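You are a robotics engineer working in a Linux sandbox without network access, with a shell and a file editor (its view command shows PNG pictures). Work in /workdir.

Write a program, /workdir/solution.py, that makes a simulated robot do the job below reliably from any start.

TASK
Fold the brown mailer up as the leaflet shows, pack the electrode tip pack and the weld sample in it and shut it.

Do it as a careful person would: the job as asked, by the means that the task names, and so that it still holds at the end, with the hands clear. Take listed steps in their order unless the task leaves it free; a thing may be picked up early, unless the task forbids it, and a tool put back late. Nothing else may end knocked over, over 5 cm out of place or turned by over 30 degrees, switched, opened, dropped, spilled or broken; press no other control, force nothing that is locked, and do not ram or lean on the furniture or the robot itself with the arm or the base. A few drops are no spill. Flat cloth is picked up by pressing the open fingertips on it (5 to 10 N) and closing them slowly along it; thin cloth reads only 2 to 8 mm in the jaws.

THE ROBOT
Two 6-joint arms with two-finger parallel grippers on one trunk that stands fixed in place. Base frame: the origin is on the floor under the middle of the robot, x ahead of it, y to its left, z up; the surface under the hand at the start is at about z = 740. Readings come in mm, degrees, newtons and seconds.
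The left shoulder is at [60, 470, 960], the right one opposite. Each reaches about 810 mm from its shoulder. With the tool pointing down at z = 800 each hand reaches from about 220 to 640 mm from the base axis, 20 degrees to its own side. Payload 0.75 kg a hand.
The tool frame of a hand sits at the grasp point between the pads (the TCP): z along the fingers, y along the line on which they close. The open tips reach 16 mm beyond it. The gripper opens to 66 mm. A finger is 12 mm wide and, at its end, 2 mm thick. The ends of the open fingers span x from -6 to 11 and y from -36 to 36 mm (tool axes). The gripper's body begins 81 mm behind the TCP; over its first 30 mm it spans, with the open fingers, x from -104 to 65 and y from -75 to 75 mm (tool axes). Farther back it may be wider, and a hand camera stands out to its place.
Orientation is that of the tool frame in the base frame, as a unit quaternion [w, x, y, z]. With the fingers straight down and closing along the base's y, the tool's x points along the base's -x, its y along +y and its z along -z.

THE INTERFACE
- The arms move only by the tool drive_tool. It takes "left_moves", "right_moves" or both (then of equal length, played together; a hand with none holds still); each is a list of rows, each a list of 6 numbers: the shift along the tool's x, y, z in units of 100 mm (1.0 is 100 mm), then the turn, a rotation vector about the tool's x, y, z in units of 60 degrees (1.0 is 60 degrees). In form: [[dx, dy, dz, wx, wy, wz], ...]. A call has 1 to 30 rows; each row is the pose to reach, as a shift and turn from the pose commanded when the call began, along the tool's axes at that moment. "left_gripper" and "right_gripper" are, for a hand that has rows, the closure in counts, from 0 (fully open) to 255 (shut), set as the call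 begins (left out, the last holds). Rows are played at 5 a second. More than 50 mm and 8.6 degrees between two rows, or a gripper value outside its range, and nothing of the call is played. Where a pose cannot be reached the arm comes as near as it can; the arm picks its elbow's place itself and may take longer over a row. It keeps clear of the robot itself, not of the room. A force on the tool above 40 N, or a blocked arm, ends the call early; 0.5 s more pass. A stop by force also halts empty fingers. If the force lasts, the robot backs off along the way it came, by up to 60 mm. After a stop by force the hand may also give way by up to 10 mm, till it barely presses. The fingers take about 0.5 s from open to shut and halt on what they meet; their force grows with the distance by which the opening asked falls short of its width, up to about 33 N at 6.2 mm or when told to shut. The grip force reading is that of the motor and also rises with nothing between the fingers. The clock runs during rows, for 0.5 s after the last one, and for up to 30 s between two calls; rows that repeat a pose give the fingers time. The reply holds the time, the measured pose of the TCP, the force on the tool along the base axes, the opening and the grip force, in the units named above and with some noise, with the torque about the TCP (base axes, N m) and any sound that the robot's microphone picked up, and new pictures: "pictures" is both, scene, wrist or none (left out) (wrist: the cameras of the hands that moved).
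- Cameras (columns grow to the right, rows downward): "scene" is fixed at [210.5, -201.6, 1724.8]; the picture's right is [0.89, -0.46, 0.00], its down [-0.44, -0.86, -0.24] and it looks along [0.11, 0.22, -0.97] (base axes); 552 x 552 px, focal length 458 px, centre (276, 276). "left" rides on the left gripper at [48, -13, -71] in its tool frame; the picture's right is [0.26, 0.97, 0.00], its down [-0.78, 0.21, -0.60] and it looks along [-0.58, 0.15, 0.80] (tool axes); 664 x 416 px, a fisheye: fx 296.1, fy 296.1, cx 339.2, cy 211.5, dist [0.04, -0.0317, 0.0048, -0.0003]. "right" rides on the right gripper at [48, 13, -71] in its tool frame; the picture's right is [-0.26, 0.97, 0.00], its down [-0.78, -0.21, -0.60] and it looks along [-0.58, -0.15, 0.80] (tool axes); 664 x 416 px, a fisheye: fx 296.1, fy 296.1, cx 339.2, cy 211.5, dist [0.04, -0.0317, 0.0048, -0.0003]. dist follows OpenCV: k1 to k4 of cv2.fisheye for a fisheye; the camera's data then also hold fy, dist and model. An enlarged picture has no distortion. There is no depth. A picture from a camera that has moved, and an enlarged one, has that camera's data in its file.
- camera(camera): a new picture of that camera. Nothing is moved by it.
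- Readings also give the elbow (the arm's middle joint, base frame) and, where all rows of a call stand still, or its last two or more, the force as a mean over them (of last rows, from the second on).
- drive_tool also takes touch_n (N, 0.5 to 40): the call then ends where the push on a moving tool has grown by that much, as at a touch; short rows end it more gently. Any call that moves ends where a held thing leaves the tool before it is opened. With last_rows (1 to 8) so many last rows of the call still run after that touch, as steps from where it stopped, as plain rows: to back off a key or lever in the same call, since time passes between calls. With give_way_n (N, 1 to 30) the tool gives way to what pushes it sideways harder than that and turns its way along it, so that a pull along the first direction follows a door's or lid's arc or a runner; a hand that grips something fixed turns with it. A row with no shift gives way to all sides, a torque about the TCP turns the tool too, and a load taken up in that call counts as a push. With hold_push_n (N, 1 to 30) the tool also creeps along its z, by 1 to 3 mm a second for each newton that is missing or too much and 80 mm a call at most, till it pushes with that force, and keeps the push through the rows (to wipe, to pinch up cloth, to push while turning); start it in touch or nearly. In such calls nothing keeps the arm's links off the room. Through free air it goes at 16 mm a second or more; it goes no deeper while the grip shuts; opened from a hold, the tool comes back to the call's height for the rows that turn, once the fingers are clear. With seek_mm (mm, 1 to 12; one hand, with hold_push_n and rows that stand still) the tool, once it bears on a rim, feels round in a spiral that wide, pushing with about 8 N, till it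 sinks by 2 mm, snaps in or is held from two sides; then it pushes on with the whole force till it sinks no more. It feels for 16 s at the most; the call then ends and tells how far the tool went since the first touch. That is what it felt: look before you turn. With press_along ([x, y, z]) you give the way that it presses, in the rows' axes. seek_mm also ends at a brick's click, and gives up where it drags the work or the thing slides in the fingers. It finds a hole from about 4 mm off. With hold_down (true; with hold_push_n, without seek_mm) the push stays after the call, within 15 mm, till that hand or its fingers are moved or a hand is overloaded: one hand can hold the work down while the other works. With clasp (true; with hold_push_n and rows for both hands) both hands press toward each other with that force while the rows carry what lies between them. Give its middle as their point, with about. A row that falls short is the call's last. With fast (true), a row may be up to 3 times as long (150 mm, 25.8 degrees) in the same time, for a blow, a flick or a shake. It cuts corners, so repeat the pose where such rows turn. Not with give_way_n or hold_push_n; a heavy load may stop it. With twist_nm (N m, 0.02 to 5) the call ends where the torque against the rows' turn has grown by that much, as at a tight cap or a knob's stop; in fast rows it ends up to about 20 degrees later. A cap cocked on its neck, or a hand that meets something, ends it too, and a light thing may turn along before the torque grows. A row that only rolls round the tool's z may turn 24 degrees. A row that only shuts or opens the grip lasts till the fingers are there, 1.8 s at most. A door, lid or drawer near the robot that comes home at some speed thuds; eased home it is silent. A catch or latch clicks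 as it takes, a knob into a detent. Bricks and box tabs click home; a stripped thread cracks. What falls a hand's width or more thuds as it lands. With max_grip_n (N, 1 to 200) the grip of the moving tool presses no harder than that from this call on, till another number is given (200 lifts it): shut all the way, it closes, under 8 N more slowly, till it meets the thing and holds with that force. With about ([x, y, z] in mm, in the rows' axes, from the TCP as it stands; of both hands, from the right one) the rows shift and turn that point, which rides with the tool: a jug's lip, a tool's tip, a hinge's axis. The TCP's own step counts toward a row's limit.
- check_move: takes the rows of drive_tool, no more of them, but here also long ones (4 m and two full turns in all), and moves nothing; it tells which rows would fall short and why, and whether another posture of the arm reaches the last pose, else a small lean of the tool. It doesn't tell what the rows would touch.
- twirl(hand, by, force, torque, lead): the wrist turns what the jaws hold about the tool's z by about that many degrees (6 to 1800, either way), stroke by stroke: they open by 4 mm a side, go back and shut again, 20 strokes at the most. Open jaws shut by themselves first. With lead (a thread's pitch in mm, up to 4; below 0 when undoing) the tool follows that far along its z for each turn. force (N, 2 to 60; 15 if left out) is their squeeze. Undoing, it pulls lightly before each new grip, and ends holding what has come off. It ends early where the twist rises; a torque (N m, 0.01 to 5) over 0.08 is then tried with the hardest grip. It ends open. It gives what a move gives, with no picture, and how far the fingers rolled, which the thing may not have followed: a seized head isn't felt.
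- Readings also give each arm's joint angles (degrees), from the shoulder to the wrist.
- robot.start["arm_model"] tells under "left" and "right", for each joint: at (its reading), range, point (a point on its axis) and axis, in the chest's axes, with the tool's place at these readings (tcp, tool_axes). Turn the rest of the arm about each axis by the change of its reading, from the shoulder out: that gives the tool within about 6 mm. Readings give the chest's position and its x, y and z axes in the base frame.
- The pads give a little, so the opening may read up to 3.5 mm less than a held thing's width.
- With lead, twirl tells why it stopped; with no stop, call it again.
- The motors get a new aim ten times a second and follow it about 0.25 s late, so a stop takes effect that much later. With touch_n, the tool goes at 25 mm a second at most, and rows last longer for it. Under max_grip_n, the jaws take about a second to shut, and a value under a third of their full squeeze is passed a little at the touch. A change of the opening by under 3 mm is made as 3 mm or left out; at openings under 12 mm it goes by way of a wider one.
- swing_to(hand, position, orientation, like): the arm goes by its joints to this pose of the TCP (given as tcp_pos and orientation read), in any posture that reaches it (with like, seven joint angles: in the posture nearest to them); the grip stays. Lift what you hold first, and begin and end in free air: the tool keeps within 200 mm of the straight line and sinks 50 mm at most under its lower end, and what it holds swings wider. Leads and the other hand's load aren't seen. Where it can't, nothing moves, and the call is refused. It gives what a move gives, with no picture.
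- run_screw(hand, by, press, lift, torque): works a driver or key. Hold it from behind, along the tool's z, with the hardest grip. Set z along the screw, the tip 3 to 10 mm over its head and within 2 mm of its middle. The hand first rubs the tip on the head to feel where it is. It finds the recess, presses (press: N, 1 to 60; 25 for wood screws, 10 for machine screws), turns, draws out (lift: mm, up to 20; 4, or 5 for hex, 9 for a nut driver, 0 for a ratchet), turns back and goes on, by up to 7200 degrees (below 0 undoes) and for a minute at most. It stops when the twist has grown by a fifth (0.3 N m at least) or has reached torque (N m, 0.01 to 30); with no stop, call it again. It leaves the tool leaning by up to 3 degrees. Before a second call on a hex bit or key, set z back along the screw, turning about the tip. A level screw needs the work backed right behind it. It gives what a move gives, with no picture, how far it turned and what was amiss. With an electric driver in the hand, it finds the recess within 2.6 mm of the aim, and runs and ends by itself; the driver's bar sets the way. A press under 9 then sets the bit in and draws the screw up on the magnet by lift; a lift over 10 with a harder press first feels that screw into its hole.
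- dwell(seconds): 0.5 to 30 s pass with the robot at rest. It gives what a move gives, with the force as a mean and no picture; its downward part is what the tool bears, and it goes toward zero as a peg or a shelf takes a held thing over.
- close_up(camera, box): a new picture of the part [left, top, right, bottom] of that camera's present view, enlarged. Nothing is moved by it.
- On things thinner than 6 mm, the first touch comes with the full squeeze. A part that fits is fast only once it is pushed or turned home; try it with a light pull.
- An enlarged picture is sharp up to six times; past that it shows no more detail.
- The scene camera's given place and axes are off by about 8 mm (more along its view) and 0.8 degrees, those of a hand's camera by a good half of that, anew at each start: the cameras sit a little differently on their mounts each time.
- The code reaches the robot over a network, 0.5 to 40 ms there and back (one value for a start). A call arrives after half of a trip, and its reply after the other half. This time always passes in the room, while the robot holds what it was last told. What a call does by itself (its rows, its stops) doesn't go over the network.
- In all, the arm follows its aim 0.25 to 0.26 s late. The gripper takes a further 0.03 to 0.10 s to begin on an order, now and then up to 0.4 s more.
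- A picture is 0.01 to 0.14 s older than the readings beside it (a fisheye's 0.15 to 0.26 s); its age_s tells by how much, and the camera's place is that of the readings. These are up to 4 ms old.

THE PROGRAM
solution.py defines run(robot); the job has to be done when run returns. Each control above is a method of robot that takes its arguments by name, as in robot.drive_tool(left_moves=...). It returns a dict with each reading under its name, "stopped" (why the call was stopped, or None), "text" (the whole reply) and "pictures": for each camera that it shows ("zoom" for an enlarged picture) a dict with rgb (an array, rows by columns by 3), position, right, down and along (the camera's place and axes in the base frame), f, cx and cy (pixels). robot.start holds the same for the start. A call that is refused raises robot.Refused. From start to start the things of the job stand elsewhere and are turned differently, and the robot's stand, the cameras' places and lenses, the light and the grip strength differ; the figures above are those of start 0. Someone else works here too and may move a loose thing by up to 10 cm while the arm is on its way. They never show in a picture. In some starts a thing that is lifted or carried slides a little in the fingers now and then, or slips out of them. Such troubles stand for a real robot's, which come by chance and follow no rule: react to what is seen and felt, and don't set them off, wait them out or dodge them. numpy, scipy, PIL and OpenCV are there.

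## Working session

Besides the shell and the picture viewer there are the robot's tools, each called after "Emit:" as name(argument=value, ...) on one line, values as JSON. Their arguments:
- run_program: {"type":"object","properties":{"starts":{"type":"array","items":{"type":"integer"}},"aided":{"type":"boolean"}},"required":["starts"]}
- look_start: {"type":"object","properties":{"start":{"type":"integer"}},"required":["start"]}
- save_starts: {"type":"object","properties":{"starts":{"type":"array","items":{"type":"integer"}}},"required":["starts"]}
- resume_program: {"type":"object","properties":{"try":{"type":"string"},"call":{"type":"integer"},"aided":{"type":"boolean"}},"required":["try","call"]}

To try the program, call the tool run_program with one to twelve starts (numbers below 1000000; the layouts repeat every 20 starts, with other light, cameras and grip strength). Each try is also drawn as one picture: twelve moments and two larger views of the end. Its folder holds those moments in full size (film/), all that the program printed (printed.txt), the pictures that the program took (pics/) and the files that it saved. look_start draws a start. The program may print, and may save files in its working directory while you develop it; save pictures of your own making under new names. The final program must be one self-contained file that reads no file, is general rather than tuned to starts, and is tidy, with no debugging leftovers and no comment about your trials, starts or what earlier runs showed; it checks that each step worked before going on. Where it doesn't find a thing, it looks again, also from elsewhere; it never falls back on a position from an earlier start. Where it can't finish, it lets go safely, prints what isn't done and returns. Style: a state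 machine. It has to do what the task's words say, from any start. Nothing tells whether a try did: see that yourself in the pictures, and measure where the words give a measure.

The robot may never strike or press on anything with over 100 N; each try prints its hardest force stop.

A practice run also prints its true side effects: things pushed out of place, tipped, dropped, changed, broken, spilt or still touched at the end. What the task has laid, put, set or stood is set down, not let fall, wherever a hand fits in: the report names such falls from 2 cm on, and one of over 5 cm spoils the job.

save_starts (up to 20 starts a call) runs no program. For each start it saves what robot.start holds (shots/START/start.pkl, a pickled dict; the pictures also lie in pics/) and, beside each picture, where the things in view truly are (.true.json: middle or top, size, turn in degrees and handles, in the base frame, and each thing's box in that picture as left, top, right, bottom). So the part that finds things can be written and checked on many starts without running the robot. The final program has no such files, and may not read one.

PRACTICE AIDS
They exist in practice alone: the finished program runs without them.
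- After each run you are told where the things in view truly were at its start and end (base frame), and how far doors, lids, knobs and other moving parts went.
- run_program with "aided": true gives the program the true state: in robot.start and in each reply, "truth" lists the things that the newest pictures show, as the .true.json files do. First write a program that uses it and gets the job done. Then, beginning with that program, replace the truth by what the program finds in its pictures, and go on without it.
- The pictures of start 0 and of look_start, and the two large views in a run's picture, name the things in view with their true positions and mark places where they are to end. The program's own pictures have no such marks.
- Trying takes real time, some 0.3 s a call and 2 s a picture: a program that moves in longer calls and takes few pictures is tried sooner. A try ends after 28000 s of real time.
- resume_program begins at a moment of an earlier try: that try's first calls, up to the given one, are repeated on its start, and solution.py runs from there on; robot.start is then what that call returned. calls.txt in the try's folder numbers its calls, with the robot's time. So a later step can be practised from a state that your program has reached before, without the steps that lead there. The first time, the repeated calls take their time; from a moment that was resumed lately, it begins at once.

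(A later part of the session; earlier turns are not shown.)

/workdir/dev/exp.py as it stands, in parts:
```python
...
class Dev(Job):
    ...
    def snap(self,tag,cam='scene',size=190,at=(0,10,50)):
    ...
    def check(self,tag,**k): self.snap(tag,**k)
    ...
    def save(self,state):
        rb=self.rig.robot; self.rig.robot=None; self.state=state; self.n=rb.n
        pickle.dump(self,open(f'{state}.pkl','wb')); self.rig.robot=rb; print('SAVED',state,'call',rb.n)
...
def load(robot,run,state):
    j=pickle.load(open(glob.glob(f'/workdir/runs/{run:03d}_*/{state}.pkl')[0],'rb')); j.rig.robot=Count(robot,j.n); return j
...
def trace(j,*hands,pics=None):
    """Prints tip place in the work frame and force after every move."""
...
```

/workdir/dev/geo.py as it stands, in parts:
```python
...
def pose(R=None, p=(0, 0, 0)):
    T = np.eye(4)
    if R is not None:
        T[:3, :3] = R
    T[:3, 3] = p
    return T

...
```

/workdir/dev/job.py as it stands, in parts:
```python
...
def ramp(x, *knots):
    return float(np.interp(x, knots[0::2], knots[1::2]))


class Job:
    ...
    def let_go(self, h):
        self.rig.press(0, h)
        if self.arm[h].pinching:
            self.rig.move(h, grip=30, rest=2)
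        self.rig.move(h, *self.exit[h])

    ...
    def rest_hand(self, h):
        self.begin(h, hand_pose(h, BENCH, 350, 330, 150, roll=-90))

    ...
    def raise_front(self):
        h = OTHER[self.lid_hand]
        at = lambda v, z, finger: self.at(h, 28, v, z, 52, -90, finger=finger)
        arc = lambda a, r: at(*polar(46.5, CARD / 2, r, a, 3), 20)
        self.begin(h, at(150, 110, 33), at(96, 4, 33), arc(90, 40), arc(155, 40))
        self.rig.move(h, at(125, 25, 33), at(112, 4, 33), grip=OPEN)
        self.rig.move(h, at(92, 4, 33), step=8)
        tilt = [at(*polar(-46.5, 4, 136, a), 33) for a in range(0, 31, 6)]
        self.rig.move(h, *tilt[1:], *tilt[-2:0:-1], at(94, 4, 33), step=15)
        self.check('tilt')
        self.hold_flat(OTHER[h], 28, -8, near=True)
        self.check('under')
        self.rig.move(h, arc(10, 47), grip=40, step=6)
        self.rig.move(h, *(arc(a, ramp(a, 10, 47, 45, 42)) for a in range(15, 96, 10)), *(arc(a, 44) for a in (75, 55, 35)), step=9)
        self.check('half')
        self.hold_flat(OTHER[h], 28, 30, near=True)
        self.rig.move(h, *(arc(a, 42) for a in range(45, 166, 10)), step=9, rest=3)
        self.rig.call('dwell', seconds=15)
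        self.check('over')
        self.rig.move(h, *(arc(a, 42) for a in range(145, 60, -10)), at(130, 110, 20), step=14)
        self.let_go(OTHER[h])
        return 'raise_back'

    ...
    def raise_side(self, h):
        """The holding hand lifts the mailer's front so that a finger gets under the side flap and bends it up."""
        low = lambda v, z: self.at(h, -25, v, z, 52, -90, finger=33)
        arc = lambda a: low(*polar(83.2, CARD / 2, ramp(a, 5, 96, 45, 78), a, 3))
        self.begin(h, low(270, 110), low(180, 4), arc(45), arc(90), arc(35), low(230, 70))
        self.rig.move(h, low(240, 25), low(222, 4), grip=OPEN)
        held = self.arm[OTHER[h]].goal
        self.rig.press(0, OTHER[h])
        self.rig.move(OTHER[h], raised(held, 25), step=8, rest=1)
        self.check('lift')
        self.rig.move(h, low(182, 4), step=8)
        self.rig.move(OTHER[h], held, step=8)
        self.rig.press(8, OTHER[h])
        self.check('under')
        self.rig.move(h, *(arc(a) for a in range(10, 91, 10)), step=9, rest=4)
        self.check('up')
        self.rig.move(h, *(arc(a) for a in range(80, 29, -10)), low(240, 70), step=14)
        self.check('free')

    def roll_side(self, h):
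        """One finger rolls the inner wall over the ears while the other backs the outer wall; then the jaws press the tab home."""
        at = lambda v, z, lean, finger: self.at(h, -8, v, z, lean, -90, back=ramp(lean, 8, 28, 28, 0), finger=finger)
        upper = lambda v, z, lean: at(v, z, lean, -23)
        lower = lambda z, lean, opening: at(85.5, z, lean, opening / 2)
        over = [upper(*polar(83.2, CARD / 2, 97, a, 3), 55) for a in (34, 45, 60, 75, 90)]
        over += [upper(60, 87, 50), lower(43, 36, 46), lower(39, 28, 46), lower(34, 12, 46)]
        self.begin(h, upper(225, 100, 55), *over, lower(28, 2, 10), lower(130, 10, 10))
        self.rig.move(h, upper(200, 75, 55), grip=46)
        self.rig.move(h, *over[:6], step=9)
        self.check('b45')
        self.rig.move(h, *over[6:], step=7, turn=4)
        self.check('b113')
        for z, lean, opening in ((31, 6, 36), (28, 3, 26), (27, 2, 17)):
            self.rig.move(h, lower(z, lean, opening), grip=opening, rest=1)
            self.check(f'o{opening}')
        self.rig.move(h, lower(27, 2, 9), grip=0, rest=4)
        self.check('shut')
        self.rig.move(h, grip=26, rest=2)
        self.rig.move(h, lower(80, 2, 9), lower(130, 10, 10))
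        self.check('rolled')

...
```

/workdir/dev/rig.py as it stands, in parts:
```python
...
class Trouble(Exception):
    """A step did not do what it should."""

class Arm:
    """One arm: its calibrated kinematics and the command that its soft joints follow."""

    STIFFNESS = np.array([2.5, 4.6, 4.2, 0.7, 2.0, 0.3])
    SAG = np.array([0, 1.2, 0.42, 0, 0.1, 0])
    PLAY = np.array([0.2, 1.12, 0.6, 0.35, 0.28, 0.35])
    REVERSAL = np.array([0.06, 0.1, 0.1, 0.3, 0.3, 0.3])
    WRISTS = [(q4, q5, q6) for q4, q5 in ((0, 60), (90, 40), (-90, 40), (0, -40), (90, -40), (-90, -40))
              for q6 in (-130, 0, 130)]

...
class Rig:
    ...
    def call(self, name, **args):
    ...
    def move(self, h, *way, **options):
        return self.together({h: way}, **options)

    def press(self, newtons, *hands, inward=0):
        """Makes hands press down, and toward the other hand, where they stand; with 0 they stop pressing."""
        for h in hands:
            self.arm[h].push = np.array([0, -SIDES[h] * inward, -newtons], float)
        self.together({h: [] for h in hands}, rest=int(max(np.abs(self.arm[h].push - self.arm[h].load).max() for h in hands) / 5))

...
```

Emit:
resume_program(try="028_start1", call=197, aided=true)

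```text
start 1: the program crashed; ended at 346 s after 27 calls; force stops 0; side effects: lab mailer front is still touched; lab mailer right side is still touched; lab mailer right inner is still touched; picture: runs/029_start1/film.png
truly, at the start (base frame, mm): brown mailer middle [335.0, -42.0, 741.0], turned -93.0 degrees; electrode tip pack middle [312.0, -290.0, 748.0], turned -22.0 degrees; brown mailer inside top [339.0, -42.0, 743.0], turned -93.0 degrees; weld sample middle [484.0, 195.0, 748.0], turned 118.0 degrees; brown mailer right back ear middle [404.0, -145.0, 741.0], turned to 0.0 degrees (shut 90.0, open 0.0); brown mailer right inner wall middle [327.0, -218.0, 741.0], turned to -0.0 degrees (shut 90.0, open 0.0); brown mailer right wall top middle [328.0, -187.0, 741.0], turned to -0.0 degrees (shut 90.0, open 0.0); brown mailer right lid wing middle [480.0, -142.0, 741.0], turned to 0.0 degrees (shut 90.0, open 0.0); brown mailer right outer wall middle [330.0, -154.0, 741.0], turned to -0.0 degrees (shut 90.0, open 0.0); brown mailer back wall middle [411.0, -45.0, 741.0], turned to -0.0 degrees (shut 90.0, open 0.0); brown mailer lid middle [484.0, -49.0, 741.0], turned to -0.0 degrees (shut 90.0, open 0.0); brown mailer right front ear middle [257.0, -138.0, 741.0], turned to -0.0 degrees (shut 90.0, open 0.0); brown mailer tuck flap middle [554.0, -52.0, 741.0], turned to -0.0 degrees (shut 90.0, open 0.0); brown mailer left front ear middle [266.0, 61.0, 741.0], turned to -0.0 degrees (shut 90.0, open 0.0); brown mailer left outer wall middle [340.0, 71.0, 741.0], turned to -0.0 degrees (shut 90.0, open 0.0); brown mailer left wall top middle [342.0, 103.0, 741.0], turned to -0.0 degrees (shut 90.0, open 0.0)
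truly, at the end (base frame, mm): brown mailer middle [387.0, 8.0, 742.0], turned -88.0 degrees; electrode tip pack middle [402.0, -347.0, 748.0], turned -90.0 degrees; brown mailer inside top [391.0, 8.0, 743.0], turned -88.0 degrees; weld sample middle [399.0, 348.0, 748.0], turned 90.0 degrees; brown mailer right wall top middle [390.0, -71.0, 800.0], turned to 80.9 degrees (shut 90.0, open 0.0); brown mailer right inner wall middle [389.0, -48.0, 781.0], turned to 53.8 degrees (shut 90.0, open 0.0); brown mailer right outer wall middle [391.0, -75.0, 771.0], turned to 90.8 degrees (shut 90.0, open 0.0); brown mailer right front ear middle [363.0, -68.0, 770.0], turned to 104.6 degrees (shut 90.0, open 0.0); brown mailer left front ear middle [357.0, 86.0, 770.0], turned to 91.5 degrees (shut 90.0, open 0.0); brown mailer front wall middle [340.0, 6.0, 770.0], turned to 88.7 degrees (shut 90.0, open 0.0); brown mailer right back ear middle [423.0, -67.0, 773.0], turned to 98.6 degrees (shut 90.0, open 0.0); brown mailer left back ear middle [416.0, 89.0, 772.0], turned to 92.2 degrees (shut 90.0, open 0.0); brown mailer back wall middle [439.0, 10.0, 770.0], turned to 78.3 degrees (shut 90.0, open 0.0); brown mailer left outer wall middle [382.0, 121.0, 742.0], turned to 0.3 degrees (shut 90.0, open 0.0); brown mailer right lid wing middle [458.0, -82.0, 842.0], turned to 0.6 degrees (shut 90.0, open 0.0); brown mailer lid middle [454.0, 11.0, 842.0], turned to 0.3 degrees (shut 90.0, open 0.0)
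truly, parts that move: brown mailer right back ear turns from 90 (shut) to 0 (open) degrees: 0 at the start, -3.7 to 172 on the way, 98.6 at the end; brown mailer right inner wall turns from 90 (shut) to 0 (open) degrees: -0 at the start, -0 to 53.8 on the way, 53.8 at the end; brown mailer right wall top turns from 90 (shut) to 0 (open) degrees: -0 at the start, -0 to 82.4 on the way, 80.9 at the end; brown mailer right lid wing turns from 90 (shut) to 0 (open) degrees: 0 at the start, -1 to 0.6 on the way, 0.6 at the end; brown mailer right outer wall turns from 90 (shut) to 0 (open) degrees: -0 at the start, -0.1 to 90.8 on the way, 90.8 at the end; brown mailer back wall turns from 90 (shut) to 0 (open) degrees: -0 at the start, -0 to 87.8 on the way, 78.3 at the end; brown mailer lid turns from 90 (shut) to 0 (open) degrees: -0 at the start, -0 to 0.9 on the way, 0.3 at the end; brown mailer right front ear turns from 90 (shut) to 0 (open) degrees: -0 at the start, -7.2 to 172 on the way, 104.6 at the end
753.0] -89 t14 back=79 bearL=92 fearL=92 fearR=101 front=76
210 r [ -22 -161   30] e[3 1 0] F[-7 -4  6] o66
211 r [ -22 -160   30] e[3 2 0] F[-7 -4  5] o66
212 r [ -22 -160   30] e[3 2 0] F[-7 -4  4] o66
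[213 326s] under [386.0, 7.0, 742.0] -88 t0 back=78 bearL=92 bearR=101 fearL=92 fearR=101 front=89 innerR=3 outerR=7 topR=3
214 r [-23 -66 103] e[ 2  0 -2] F[-7 -8  3] o66
[215 332s] up [386.0, 7.0, 742.0] -88 t0 back=78 bearL=92 bearR=101 fearL=92 fearR=101 front=89 innerR=3 outerR=88 topR=4
216 r [ -24 -219   97] e[1 1 1] F[ 7  4 -7] o66
[217 335s] free [386.0, 7.0, 742.0] -88 t0 back=78 bearL=92 bearR=101 fearL=92 fearR=101 front=89
SAVED raised_right call 217
219 r [  -5 -214   57] e[ 3 -1  1] F[-7 -4  6] o46
220 r [ -6 -78  69] e[ 2 -3  0] F[-8 -9  5] o46
[221 341s] b45 [386.0, 7.0, 741.0] -88 t0 back=78 bearL=92 bearR=101 fearL=92 fearR=101 front=89 innerR=13 outerR=91 topR=28
222 r [ -5 -63  40] e[3 0 1] F[ -7 -14   5] o46
[223 345s] b113 [386.0, 7.0, 741.0] -88 t0 back=78 bearL=92 bearR=100 fearL=92 fearR=103 front=89 innerR=34 outerR=91 topR=82
224 r [ -3 -68  36] e[0 0 0] F[1 1 2] o35
Traceback (most recent call last):
  File "solution.py", line 6, in run
    j.go('roll_sides')
    ~~~~^^^^^^^^^^^^^^
  File "/workdir/dev/exp.py", line 63, in go
    new=getattr(self,state)(); self.snap('after '+state); state=new; self.save(state)
  File "/workdir/dev/job.py", line 321, in roll_sides
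    self.roll_side(h)
    ~~~~~~~~~~~~~~^^^
  File "/workdir/dev/job.py", line 305, in roll_side
    self.rig.move(h, lower(z, lean, opening), grip=opening, rest=1)
    ~~~~~~~~~~~~~^^^^^^^^^^^^^^^^^^^^^^^^^^^^^^^^^^^^^^^^^^^^^^^^^^
  File "/workdir/dev/rig.py", line 165, in move
    return self.together({h: way}, **options)
           ~~~~~~~~~~~~~^^^^^^^^^^^^^^^^^^^^^
  File "/workdir/dev/rig.py", line 162, in together
    return self.play(goals, **options)
           ~~~~~~~~~^^^^^^^^^^^^^^^^^^
  File "/workdir/dev/exp.py", line 74, in play
    try: return op(self,goals,**k)
                ~~^^^^^^^^^^^^^^^^
  File "/workdir/dev/rig.py", line 147, in play
    raise Trouble('a move was cut short: ' + ' '.join(told))
rig.Trouble: a move was cut short: stopped in row 3 (right hand): the held thing left the tool; the commanded pose is now the measured one
```

View /workdir/view/a.png

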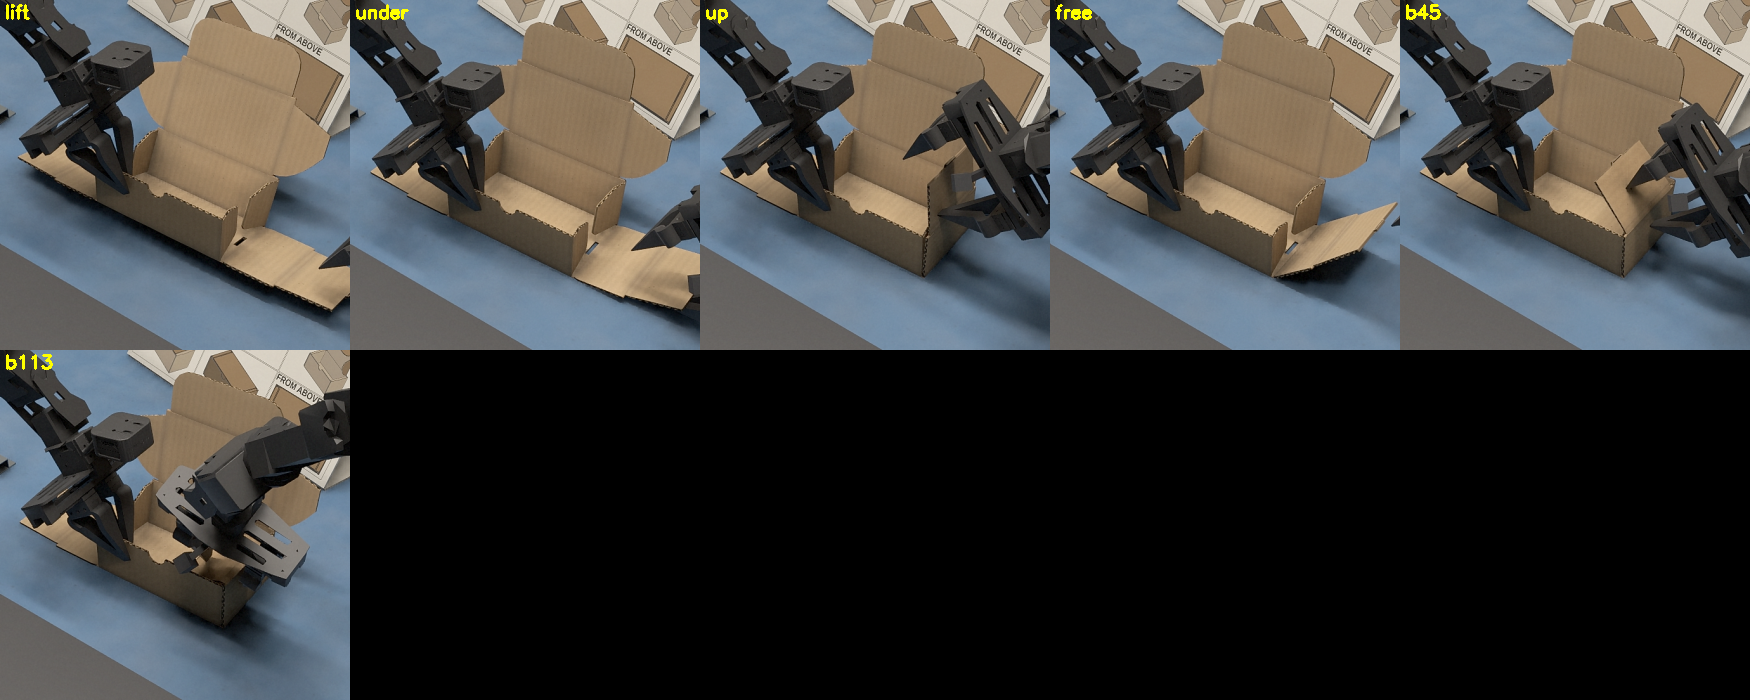

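```bash
cd /workdir; python3 - <<'E'
s=open('dev/rig.py').read()
s=s.replace('''class Arm:
''','''class Slipped(Trouble):
    """What the jaws held has left them."""


class Arm:
''',1)
s=s.replace("raise Trouble('a move was cut short: ' + ' '.join(told))","raise (Slipped if 'left the tool' in reply['text'] else Trouble)('a move was cut short: ' + ' '.join(told))")
s=s.replace('''    def press(self''','''    def squeeze(self, h, T, grip, **options):
        """Narrows the jaws on card that yields, which the robot may take for a slip, while the hand goes to a pose."""
        for _ in range(3):
            try:
                return self.move(h, T, grip=grip, **options)
            except Slipped:
                pass
        return self.move(h, T, grip=grip, **options)

    def press(self''')
open('dev/rig.py','w').write(s)
s=open('dev/job.py').read()
s=s.replace("self.rig.move(h, lower(z, lean, opening), grip=opening, rest=1)","self.rig.squeeze(h, lower(z, lean, opening), opening, rest=1)").replace("self.rig.move(h, lower(27, 2, 9), grip=0, rest=4)","self.rig.squeeze(h, lower(27, 2, 9), 0, rest=4)")
open('dev/job.py','w').write(s)
E
cat > solution.py <<'E'
import sys; sys.path.insert(0,'/workdir/dev')
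from exp import *
def run(robot):
    j=load(robot,29,'raised_right')
    trace(j,'right')
    j.roll_side('right'); j.snap('w','right'); j.rest_hand('right'); j.let_go('left'); j.snap('free'); j.save('one_side')
E
```

```text
(no output)
```

Emit:
resume_program(try="029_start1", call=217, aided=true)

```text
start 1: the program ran to its end; ended at 360 s after 24 calls; force stops 0; side effects: none; picture: runs/030_start1/film.png
truly, at the start (base frame, mm): brown mailer middle [335.0, -42.0, 741.0], turned -93.0 degrees; electrode tip pack middle [312.0, -290.0, 748.0], turned -22.0 degrees; brown mailer inside top [339.0, -42.0, 743.0], turned -93.0 degrees; weld sample middle [484.0, 195.0, 748.0], turned 118.0 degrees; brown mailer right back ear middle [404.0, -145.0, 741.0], turned to 0.0 degrees (shut 90.0, open 0.0); brown mailer right inner wall middle [327.0, -218.0, 741.0], turned to -0.0 degrees (shut 90.0, open 0.0); brown mailer right wall top middle [328.0, -187.0, 741.0], turned to -0.0 degrees (shut 90.0, open 0.0); brown mailer right lid wing middle [480.0, -142.0, 741.0], turned to 0.0 degrees (shut 90.0, open 0.0); brown mailer right outer wall middle [330.0, -154.0, 741.0], turned to -0.0 degrees (shut 90.0, open 0.0); brown mailer back wall middle [411.0, -45.0, 741.0], turned to -0.0 degrees (shut 90.0, open 0.0); brown mailer lid middle [484.0, -49.0, 741.0], turned to -0.0 degrees (shut 90.0, open 0.0); brown mailer right front ear middle [257.0, -138.0, 741.0], turned to -0.0 degrees (shut 90.0, open 0.0); brown mailer tuck flap middle [554.0, -52.0, 741.0], turned to -0.0 degrees (shut 90.0, open 0.0); brown mailer left front ear middle [266.0, 61.0, 741.0], turned to -0.0 degrees (shut 90.0, open 0.0); brown mailer left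 outer wall middle [340.0, 71.0, 741.0], turned to -0.0 degrees (shut 90.0, open 0.0); brown mailer left wall top middle [342.0, 103.0, 741.0], turned to -0.0 degrees (shut 90.0, open 0.0)
truly, at the end (base frame, mm): brown mailer middle [391.0, 2.0, 741.0], turned -88.0 degrees; electrode tip pack middle [402.0, -347.0, 748.0], turned -90.0 degrees; brown mailer inside top [395.0, 2.0, 743.0], turned -88.0 degrees; weld sample middle [399.0, 348.0, 748.0], turned 90.0 degrees; brown mailer left lid wing middle [455.0, 97.0, 842.0], turned to 0.1 degrees (shut 90.0, open 0.0); brown mailer left front ear middle [355.0, 80.0, 773.0], turned to 91.5 degrees (shut 90.0, open 0.0); brown mailer left back ear middle [421.0, 82.0, 772.0], turned to 92.2 degrees (shut 90.0, open 0.0); brown mailer left outer wall middle [388.0, 115.0, 742.0], turned to 0.5 degrees (shut 90.0, open 0.0); brown mailer left wall top middle [387.0, 147.0, 742.0], turned to 0.2 degrees (shut 90.0, open 0.0); brown mailer tuck flap middle [471.0, 5.0, 911.0], turned to 0.9 degrees (shut 90.0, open 0.0); brown mailer lid middle [458.0, 4.0, 842.0], turned to 0.3 degrees (shut 90.0, open 0.0); brown mailer left inner wall middle [386.0, 178.0, 742.0], turned to -0.0 degrees (shut 90.0, open 0.0); brown mailer front wall middle [338.0, 0.0, 769.0], turned to 75.0 degrees (shut 90.0, open 0.0); brown mailer back wall middle [444.0, 4.0, 770.0], turned to 78.5 degrees (shut 90.0, open 0.0); brown mailer right front ear middle [360.0, -79.0, 773.0], turned to 89.5 degrees (shut 90.0, open 0.0); brown mailer right inner wall middle [394.0, -92.0, 808.0], turned to 53.8 degrees (shut 90.0, open 0.0)
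truly, parts that move: brown mailer right back ear turns from 90 (shut) to 0 (open) degrees: 0 at the start, 0 to 100.9 on the way, 88.2 at the end; brown mailer right inner wall turns from 90 (shut) to 0 (open) degrees: -0 at the start, -0 to 106.9 on the way, 53.8 at the end; brown mailer right wall top turns from 90 (shut) to 0 (open) degrees: -0 at the start, -0 to 82.4 on the way, 45 at the end; brown mailer right lid wing turns from 90 (shut) to 0 (open) degrees: 0 at the start, 0 to 0.6 on the way, 0.6 at the end; brown mailer right outer wall turns from 90 (shut) to 0 (open) degrees: -0 at the start, -0 to 90.8 on the way, 88.5 at the end; brown mailer back wall turns from 90 (shut) to 0 (open) degrees: -0 at the start, -0 to 82.3 on the way, 78.5 at the end; brown mailer lid turns from 90 (shut) to 0 (open) degrees: -0 at the start, -0 to 0.4 on the way, 0.3 at the end; brown mailer right front ear turns from 90 (shut) to 0 (open) degrees: -0 at the start, -0 to 104.3 on the way, 89.5 at the end
219 r [  -5 -214   57] e[ 3 -1  0] F[-7 -3  4] o46
220 r [ -5 -77  69] e[ 3 -2 -1] F[-7 -9  4] o46
[221 341s] b45 [386.0, 7.0, 741.0] -88 t0 back=78 bearL=92 bearR=101 fearL=92 fearR=101 front=89 innerR=13 outerR=91 topR=29
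222 r [ -6 -63  40] e[ 2 -1  1] F[ -7 -13   5] o46
[223 345s] b113 [386.0, 7.0, 741.0] -88 t0 back=78 bearL=92 bearR=100 fearL=92 fearR=103 front=89 innerR=34 outerR=91 topR=82
224 r [ -4 -68  35] e[0 0 0] F[-3 -5  2] o35
225 r [ -4 -68  35] e[ 4 -1  2] F[6 6 2] o35
[226 347s] o36 [386.0, 8.0, 742.0] -88 t0 back=78 bearL=92 bearR=98 fearL=92 fearR=103 front=89 innerR=55 outerR=91 topR=81
227 r [ -4 -72  36] e[4 1 7] F[ -5 -13   2] o27
[228 348s] o26 [387.0, 9.0, 742.0] -88 t0 back=78 bearL=92 bearR=97 fearL=92 fearR=101 front=90 innerR=68 outerR=91 topR=80
229 r [ -4 -76  33] e[4 1 6] F[3 1 2] o17
[230 349s] o17 [387.0, 9.0, 742.0] -88 t0 back=78 bearL=92 bearR=94 fearL=92 fearR=96 front=89 innerR=86 outerR=90 topR=79
231 r [ -4 -79  33] e[4 2 6] F[2 3 7] o10
[232 351s] shut [387.0, 9.0, 741.0] -88 t0 back=78 bearL=92 bearR=92 fearL=92 fearR=92 front=89 innerR=107 outerR=90 topR=69
233 r [ -8 -77  32] e[0 4 4] F[3 6 1] o26
234 r [ -8 -76 142] e[ 0  5 11] F[ 7 12 -3] o26
[235 354s] rolled [386.0, 7.0, 742.0] -89 t0 back=78 bearL=92 fearL=92 fearR=90 front=89 innerR=54 topR=45
[236 354s] w [386.0, 7.0, 742.0] -89 t0 back=78 bearL=92 fearL=92 fearR=90 front=89 innerR=54 topR=45
238 r [ -42 -336  149] e[ 3  2 -1] F[ 8  5 -2] o26
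239 r [ -42 -336  149] e[ 3  1 -1] F[ 8  4 -3] o26
240 r [ -42 -336  149] e[ 2  1 -1] F[ 7  4 -3] o26
[241 360s] free [391.0, 2.0, 741.0] -88 t0 back=78 bearL=92 fearL=92 fearR=90 front=75 innerR=54
SAVED one_side call 241
```

View /workdir/view/a.png

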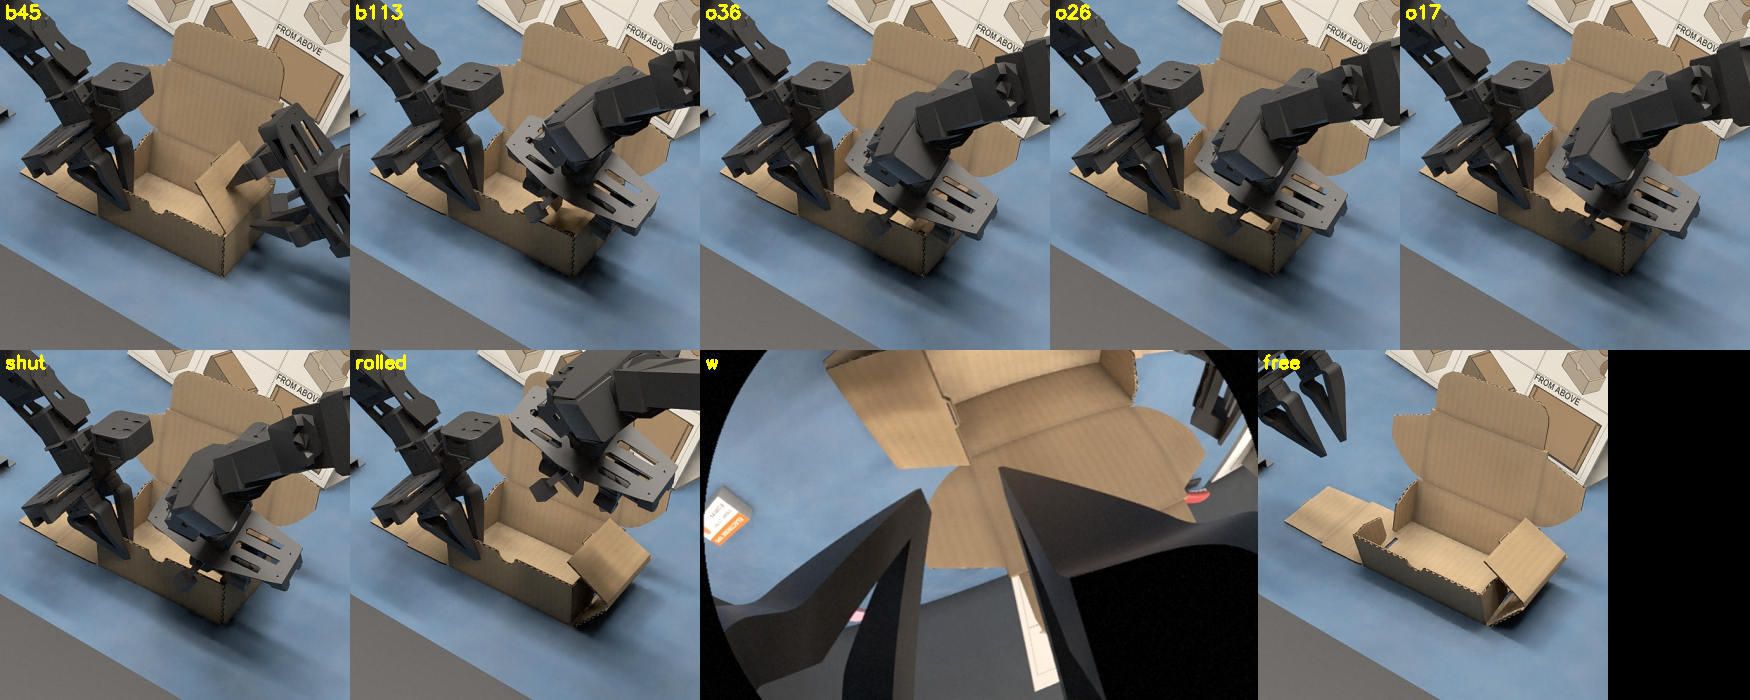

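```bash
cd /workdir/runs/030_start1; ls; tail -14 calls.txt | cut -c1-260; python3 -c "
import json
t=json.load(open('/workdir/shots/1/pics/000_scene.true.json'))['things']
for x in t:
    if 'right inner' in x['name'] or 'inside' in x['name'] or 'right wall top' in x['name']: print(x)
"
```

```text
calls.txt
film
film.png
one_side.pkl
pics
printed.txt
solution.py
228 348.2 s close_up
229 349.2 s drive_tool
230 349.2 s close_up
231 350.8 s drive_tool
232 350.8 s close_up
233 352.0 s drive_tool
234 353.8 s drive_tool
235 353.8 s close_up
236 353.9 s camera
237 355.4 s swing_to
238 356.4 s drive_tool
239 357.5 s drive_tool
240 359.5 s drive_tool
241 359.5 s close_up
{'name': 'brown mailer inside', 'top': [339.0, -42.0, 743.0], 'size': [122.0, 66.0], 'yaw': -93.0}
{'name': 'brown mailer right inner wall', 'centre': [327.0, -218.0, 741.0], 'handles': [[326.0, -239.0, 741.0]], 'moves': 'turns', 'axis': [-1.0, 0.05, 0.0], 'pivot': [328.0, -190.0, 741.0], 'now': -0.0, 'shut_open': [90.0, 0.0], 'box': [373, 393, 447, 459]}
{'name': 'brown mailer right wall top', 'centre': [328.0, -187.0, 741.0], 'moves': 'turns', 'axis': [-1.0, 0.05, 0.0], 'pivot': [329.0, -183.0, 741.0], 'now': -0.0, 'shut_open': [90.0, 0.0], 'box': [368, 391, 410, 436]}
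```

```bash
cd /workdir; python3 - <<'E'
s=open('dev/job.py').read()
s=s.replace("""        self.check('shut')
""","""        self.check('shut')
        self.probe(h, lower)
""")
for t in ("        self.check('b45')\n","            self.check(f'o{opening}')\n","        self.check('lift')\n","        self.check('under')\n        self.rig.move(h, *(arc(a) for a in range(10","        self.check('up')\n"):
    s=s.replace(t,"        self.rig.move(h, *(arc(a) for a in range(10" if 'under' in t else "")
s=s.replace("        self.check('b113')\n","        self.save('b113')\n")
open('dev/job.py','w').write(s)
E
cat > solution.py <<'E'
import sys; sys.path.insert(0,'/workdir/dev')
from exp import *
def probe(j,h,lower):
    r=j.rig.robot
    print(j.rig.call('dwell',seconds=.5)['text'][-900:])
    for z in (23,19,15):
        j.rig.squeeze(h,lower(z,2,9),0,rest=1,step=3); print(r.reply[h+'_opening'],r.reply[h+'_grip_force']); j.snap(f'z{z}',h)
    j.rig.move(h,grip=18,rest=2); j.snap('o18',h)
    j.rig.squeeze(h,lower(12,2,9),0,rest=4,step=3); print(r.reply[h+'_opening'],r.reply[h+'_grip_force']); j.snap('low',h)
Dev.probe=probe
def run(robot):
    j=load(robot,29,'raised_right')
    trace(j,'right')
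    j.roll_side('right'); j.snap('w','right'); j.rest_hand('right'); j.let_go('left'); j.snap('free'); j.save('one_side')
E
```

```text
(no output)
```

Emit:
resume_program(try="029_start1", call=217, aided=true)

```text
start 1: the program ran to its end; ended at 367 s after 30 calls; force stops 0; side effects: none; picture: runs/031_start1/film.png
truly, at the start (base frame, mm): brown mailer middle [335.0, -42.0, 741.0], turned -93.0 degrees; electrode tip pack middle [312.0, -290.0, 748.0], turned -22.0 degrees; brown mailer inside top [339.0, -42.0, 743.0], turned -93.0 degrees; weld sample middle [484.0, 195.0, 748.0], turned 118.0 degrees; brown mailer right back ear middle [404.0, -145.0, 741.0], turned to 0.0 degrees (shut 90.0, open 0.0); brown mailer right inner wall middle [327.0, -218.0, 741.0], turned to -0.0 degrees (shut 90.0, open 0.0); brown mailer right wall top middle [328.0, -187.0, 741.0], turned to -0.0 degrees (shut 90.0, open 0.0); brown mailer right lid wing middle [480.0, -142.0, 741.0], turned to 0.0 degrees (shut 90.0, open 0.0); brown mailer right outer wall middle [330.0, -154.0, 741.0], turned to -0.0 degrees (shut 90.0, open 0.0); brown mailer back wall middle [411.0, -45.0, 741.0], turned to -0.0 degrees (shut 90.0, open 0.0); brown mailer lid middle [484.0, -49.0, 741.0], turned to -0.0 degrees (shut 90.0, open 0.0); brown mailer right front ear middle [257.0, -138.0, 741.0], turned to -0.0 degrees (shut 90.0, open 0.0); brown mailer tuck flap middle [554.0, -52.0, 741.0], turned to -0.0 degrees (shut 90.0, open 0.0); brown mailer left front ear middle [266.0, 61.0, 741.0], turned to -0.0 degrees (shut 90.0, open 0.0); brown mailer left outer wall middle [340.0, 71.0, 741.0], turned to -0.0 degrees (shut 90.0, open 0.0); brown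 mailer left wall top middle [342.0, 103.0, 741.0], turned to -0.0 degrees (shut 90.0, open 0.0)
truly, at the end (base frame, mm): brown mailer middle [393.0, 0.0, 741.0], turned -88.0 degrees; electrode tip pack middle [402.0, -347.0, 748.0], turned -90.0 degrees; brown mailer inside top [397.0, 0.0, 743.0], turned -88.0 degrees; weld sample middle [399.0, 348.0, 748.0], turned 90.0 degrees; brown mailer left lid wing middle [457.0, 95.0, 842.0], turned to 0.1 degrees (shut 90.0, open 0.0); brown mailer left front ear middle [356.0, 78.0, 773.0], turned to 91.4 degrees (shut 90.0, open 0.0); brown mailer left back ear middle [423.0, 80.0, 773.0], turned to 92.2 degrees (shut 90.0, open 0.0); brown mailer left outer wall middle [389.0, 112.0, 742.0], turned to 0.7 degrees (shut 90.0, open 0.0); brown mailer left wall top middle [388.0, 145.0, 742.0], turned to 0.2 degrees (shut 90.0, open 0.0); brown mailer left inner wall middle [386.0, 176.0, 743.0], turned to -0.0 degrees (shut 90.0, open 0.0); brown mailer tuck flap middle [475.0, 3.0, 911.0], turned to 0.9 degrees (shut 90.0, open 0.0); brown mailer lid middle [461.0, 2.0, 842.0], turned to 0.3 degrees (shut 90.0, open 0.0); brown mailer front wall middle [339.0, -2.0, 769.0], turned to 75.0 degrees (shut 90.0, open 0.0); brown mailer back wall middle [446.0, 2.0, 770.0], turned to 77.9 degrees (shut 90.0, open 0.0); brown mailer right front ear middle [362.0, -82.0, 773.0], turned to 89.4 degrees (shut 90.0, open 0.0); brown mailer right inner wall middle [397.0, -92.0, 803.0], turned to 63.4 degrees (shut 90.0, open 0.0)
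truly, parts that move: brown mailer right back ear turns from 90 (shut) to 0 (open) degrees: 0 at the start, 0 to 100.8 on the way, 88.5 at the end; brown mailer right inner wall turns from 90 (shut) to 0 (open) degrees: -0 at the start, -0 to 111.8 on the way, 63.4 at the end; brown mailer right wall top turns from 90 (shut) to 0 (open) degrees: -0 at the start, -0 to 82.4 on the way, 44.8 at the end; brown mailer right lid wing turns from 90 (shut) to 0 (open) degrees: 0 at the start, 0 to 0.6 on the way, 0.6 at the end; brown mailer right outer wall turns from 90 (shut) to 0 (open) degrees: -0 at the start, -0 to 90.8 on the way, 89 at the end; brown mailer back wall turns from 90 (shut) to 0 (open) degrees: -0 at the start, -0 to 78.3 on the way, 77.9 at the end; brown mailer lid turns from 90 (shut) to 0 (open) degrees: -0 at the start, -0 to 0.3 on the way, 0.3 at the end; brown mailer right front ear turns from 90 (shut) to 0 (open) degrees: -0 at the start, -0 to 104.6 on the way, 89.4 at the end
14   1] o26
225 r [ -5 -75  34] e[3 2 7] F[3 3 3] o17
226 r [ -5 -77  34] e[3 4 7] F[3 7 6] o13
[227 350s] shut [387.0, 9.0, 741.0] -88 t0 back=78 bearL=92 bearR=93 fearL=92 fearR=95 front=90 innerR=97 outerR=90 topR=74
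time: 351.6
left_tcp_pos: [342.6, 54.2, 790.8]
left_orientation: [0.221, 0.658, 0.689, -0.207]
left_wrist_force: [-1.0, 3.5, 1.0]
left_mean force: [-1.66, 3.18, 0.87]
left_wrist_torque: [-0.05, -0.07, 0.18]
left_opening: 1.9
left_grip_force: 28.4
left_joint angles: [47.5, 32.6, 0.0, 106.4, 61.3, 24.6, -93.3]
left_elbow: [202.9, 314.0, 1181.0]
right_tcp_pos: [373.5, -66.0, 789.9]
right_orientation: [0.246, -0.039, 0.968, 0.03]
right_wrist_force: [2.6, 6.0, 4.9]
right_mean force: [3.02, 6.94, 5.32]
right_wrist_torque: [0.01, 0.05, -0.12]
right_opening: 12.7
right_grip_force: 22.5
right_joint angles: [60.6, 36.1, 0.0, 96.4, -40.1, 35.6, 86.6]
right_elbow: [170.1, -273.9, 1167.2]
chest position: [-0.1, -0.1, 960.0]
chest axes: [[1.0, 0.0, 0.0001], [0.0, 1.0, -0.0001], [-0.0001, 0.0001, 1.0]]
229 r [ -4 -78  34] e[ 4  3 11] F[ 1  2 11] o11
11.1 17.8
[230 353s] z23 [387.0, 9.0, 741.0] -88 t0 back=78 bearL=92 bearR=92 fearL=92 fearR=93 front=90 innerR=105 outerR=90 topR=70
231 r [ -3 -79  34] e[ 5  2 15] F[-2 -3 13] o8
8.4 28.3
[232 354s] z19 [388.0, 10.0, 741.0] -88 t0 back=78 bearL=92 bearR=90 fearL=92 fearR=90 front=90 innerR=112 outerR=90 topR=68
233 r [ -2 -79  34] e[ 6  3 19] F[-3 -7 17] o8
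8.4 28.2
[234 355s] z15 [388.0, 10.0, 741.0] -87 t0 back=78 bearL=92 bearR=90 fearL=92 fearR=90 front=90 innerR=112 outerR=90 topR=68
235 r [ -7 -76  25] e[ 1  5 10] F[0 0 4] o19
[236 356s] o18 [387.0, 9.0, 742.0] -88 t0 back=78 bearL=92 bearR=89 fearL=92 fearR=89 front=89 innerR=99 outerR=89 topR=68
237 r [ -5 -78  24] e[ 3  3 12] F[-2 -1 11] o8
8.4 28.0
[238 358s] low [389.0, 11.0, 742.0] -87 t0 back=78 bearL=92 bearR=90 fearL=92 fearR=90 front=89 innerR=112 outerR=90 topR=68
239 r [ -6 -77  22] e[ 2  4 10] F[-1 -5  5] o25
240 r [ -7 -78 141] e[ 1  3 10] F[ 6 11 -2] o25
[241 361s] rolled [386.0, 7.0, 742.0] -89 t0 back=78 bearL=92 bearR=88 fearL=91 fearR=89 front=89 innerR=64 topR=45
[242 361s] w [386.0, 7.0, 742.0] -89 t0 back=78 bearL=92 fearL=91 fearR=89 front=89 innerR=64 topR=45
244 r [ -42 -336  149] e[ 2  1 -1] F[ 8  6 -4] o25
245 r [ -43 -336  149] e[ 2  1 -1] F[ 8  4 -3] o25
246 r [ -43 -336  149] e[ 2  1 -1] F[ 8  5 -3] o25
[247 367s] free [393.0, 0.0, 741.0] -88 t0 back=78 bearL=92 fearL=91 fearR=89 front=75 innerR=63
SAVED one_side call 247
```

View /workdir/view/a.png

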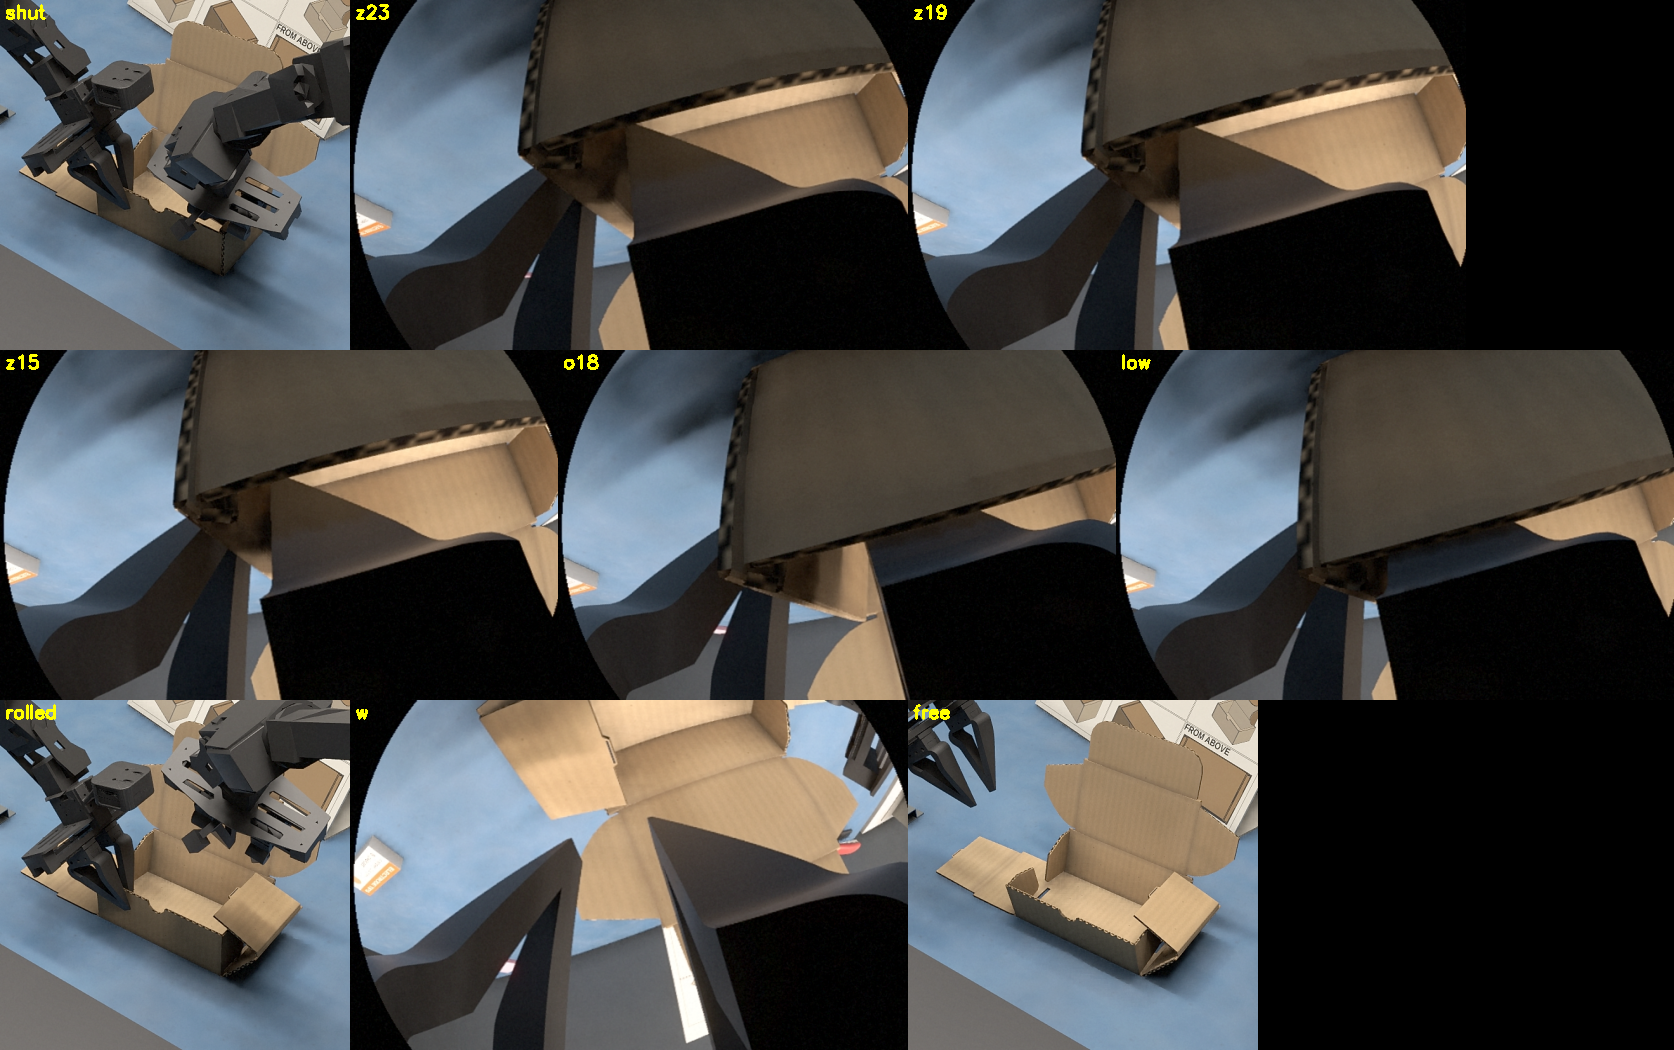

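```bash
cd /workdir; grep SAVED runs/031_start1/printed.txt; cat > solution.py <<'E'
import sys; sys.path.insert(0,'/workdir/dev')
from exp import *
def run(robot):
    j=load(robot,31,'b113'); h='right'; self=j
    trace(j,'right'); r=j.rig.robot
    at = lambda v, z, lean, finger: self.at(h, -8, v, z, lean, -90, back=ramp(lean, 8, 28, 28, 0), finger=finger)
    lower = lambda z, lean, opening: at(85.5, z, lean, opening / 2)
    def say(t): print(r.reply[h+'_opening'],r.reply[h+'_grip_force']); j.snap(t,h)
    for z, lean, opening in ((32, 6, 36), (30, 3, 26), (30, 0, 17)):
        self.rig.squeeze(h, lower(z, lean, opening), opening, rest=1)
    self.rig.squeeze(h, lower(33, 0, 9), 0, rest=4); say('shut')
    j.rig.move(h,grip=18,rest=2)
    self.rig.squeeze(h, lower(33, 0, 9), 0, rest=4); say('shut2')
    j.save('shut')
    self.rig.squeeze(h, lower(33, 0, 9), 0, rest=3,max_grip_n=6); say('light')
    for z in (26,20,14,8):
        j.rig.squeeze(h,lower(z,0,9),0,rest=1,step=3); say(f'z{z}')
    self.rig.squeeze(h, lower(30, 0, 9), 26, rest=2,max_grip_n=200)
    self.rig.move(h, lower(80, 2, 9), lower(130, 10, 10)); j.snap('rolled')
E
```

```text
SAVED b113 call 221
SAVED one_side call 247
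```

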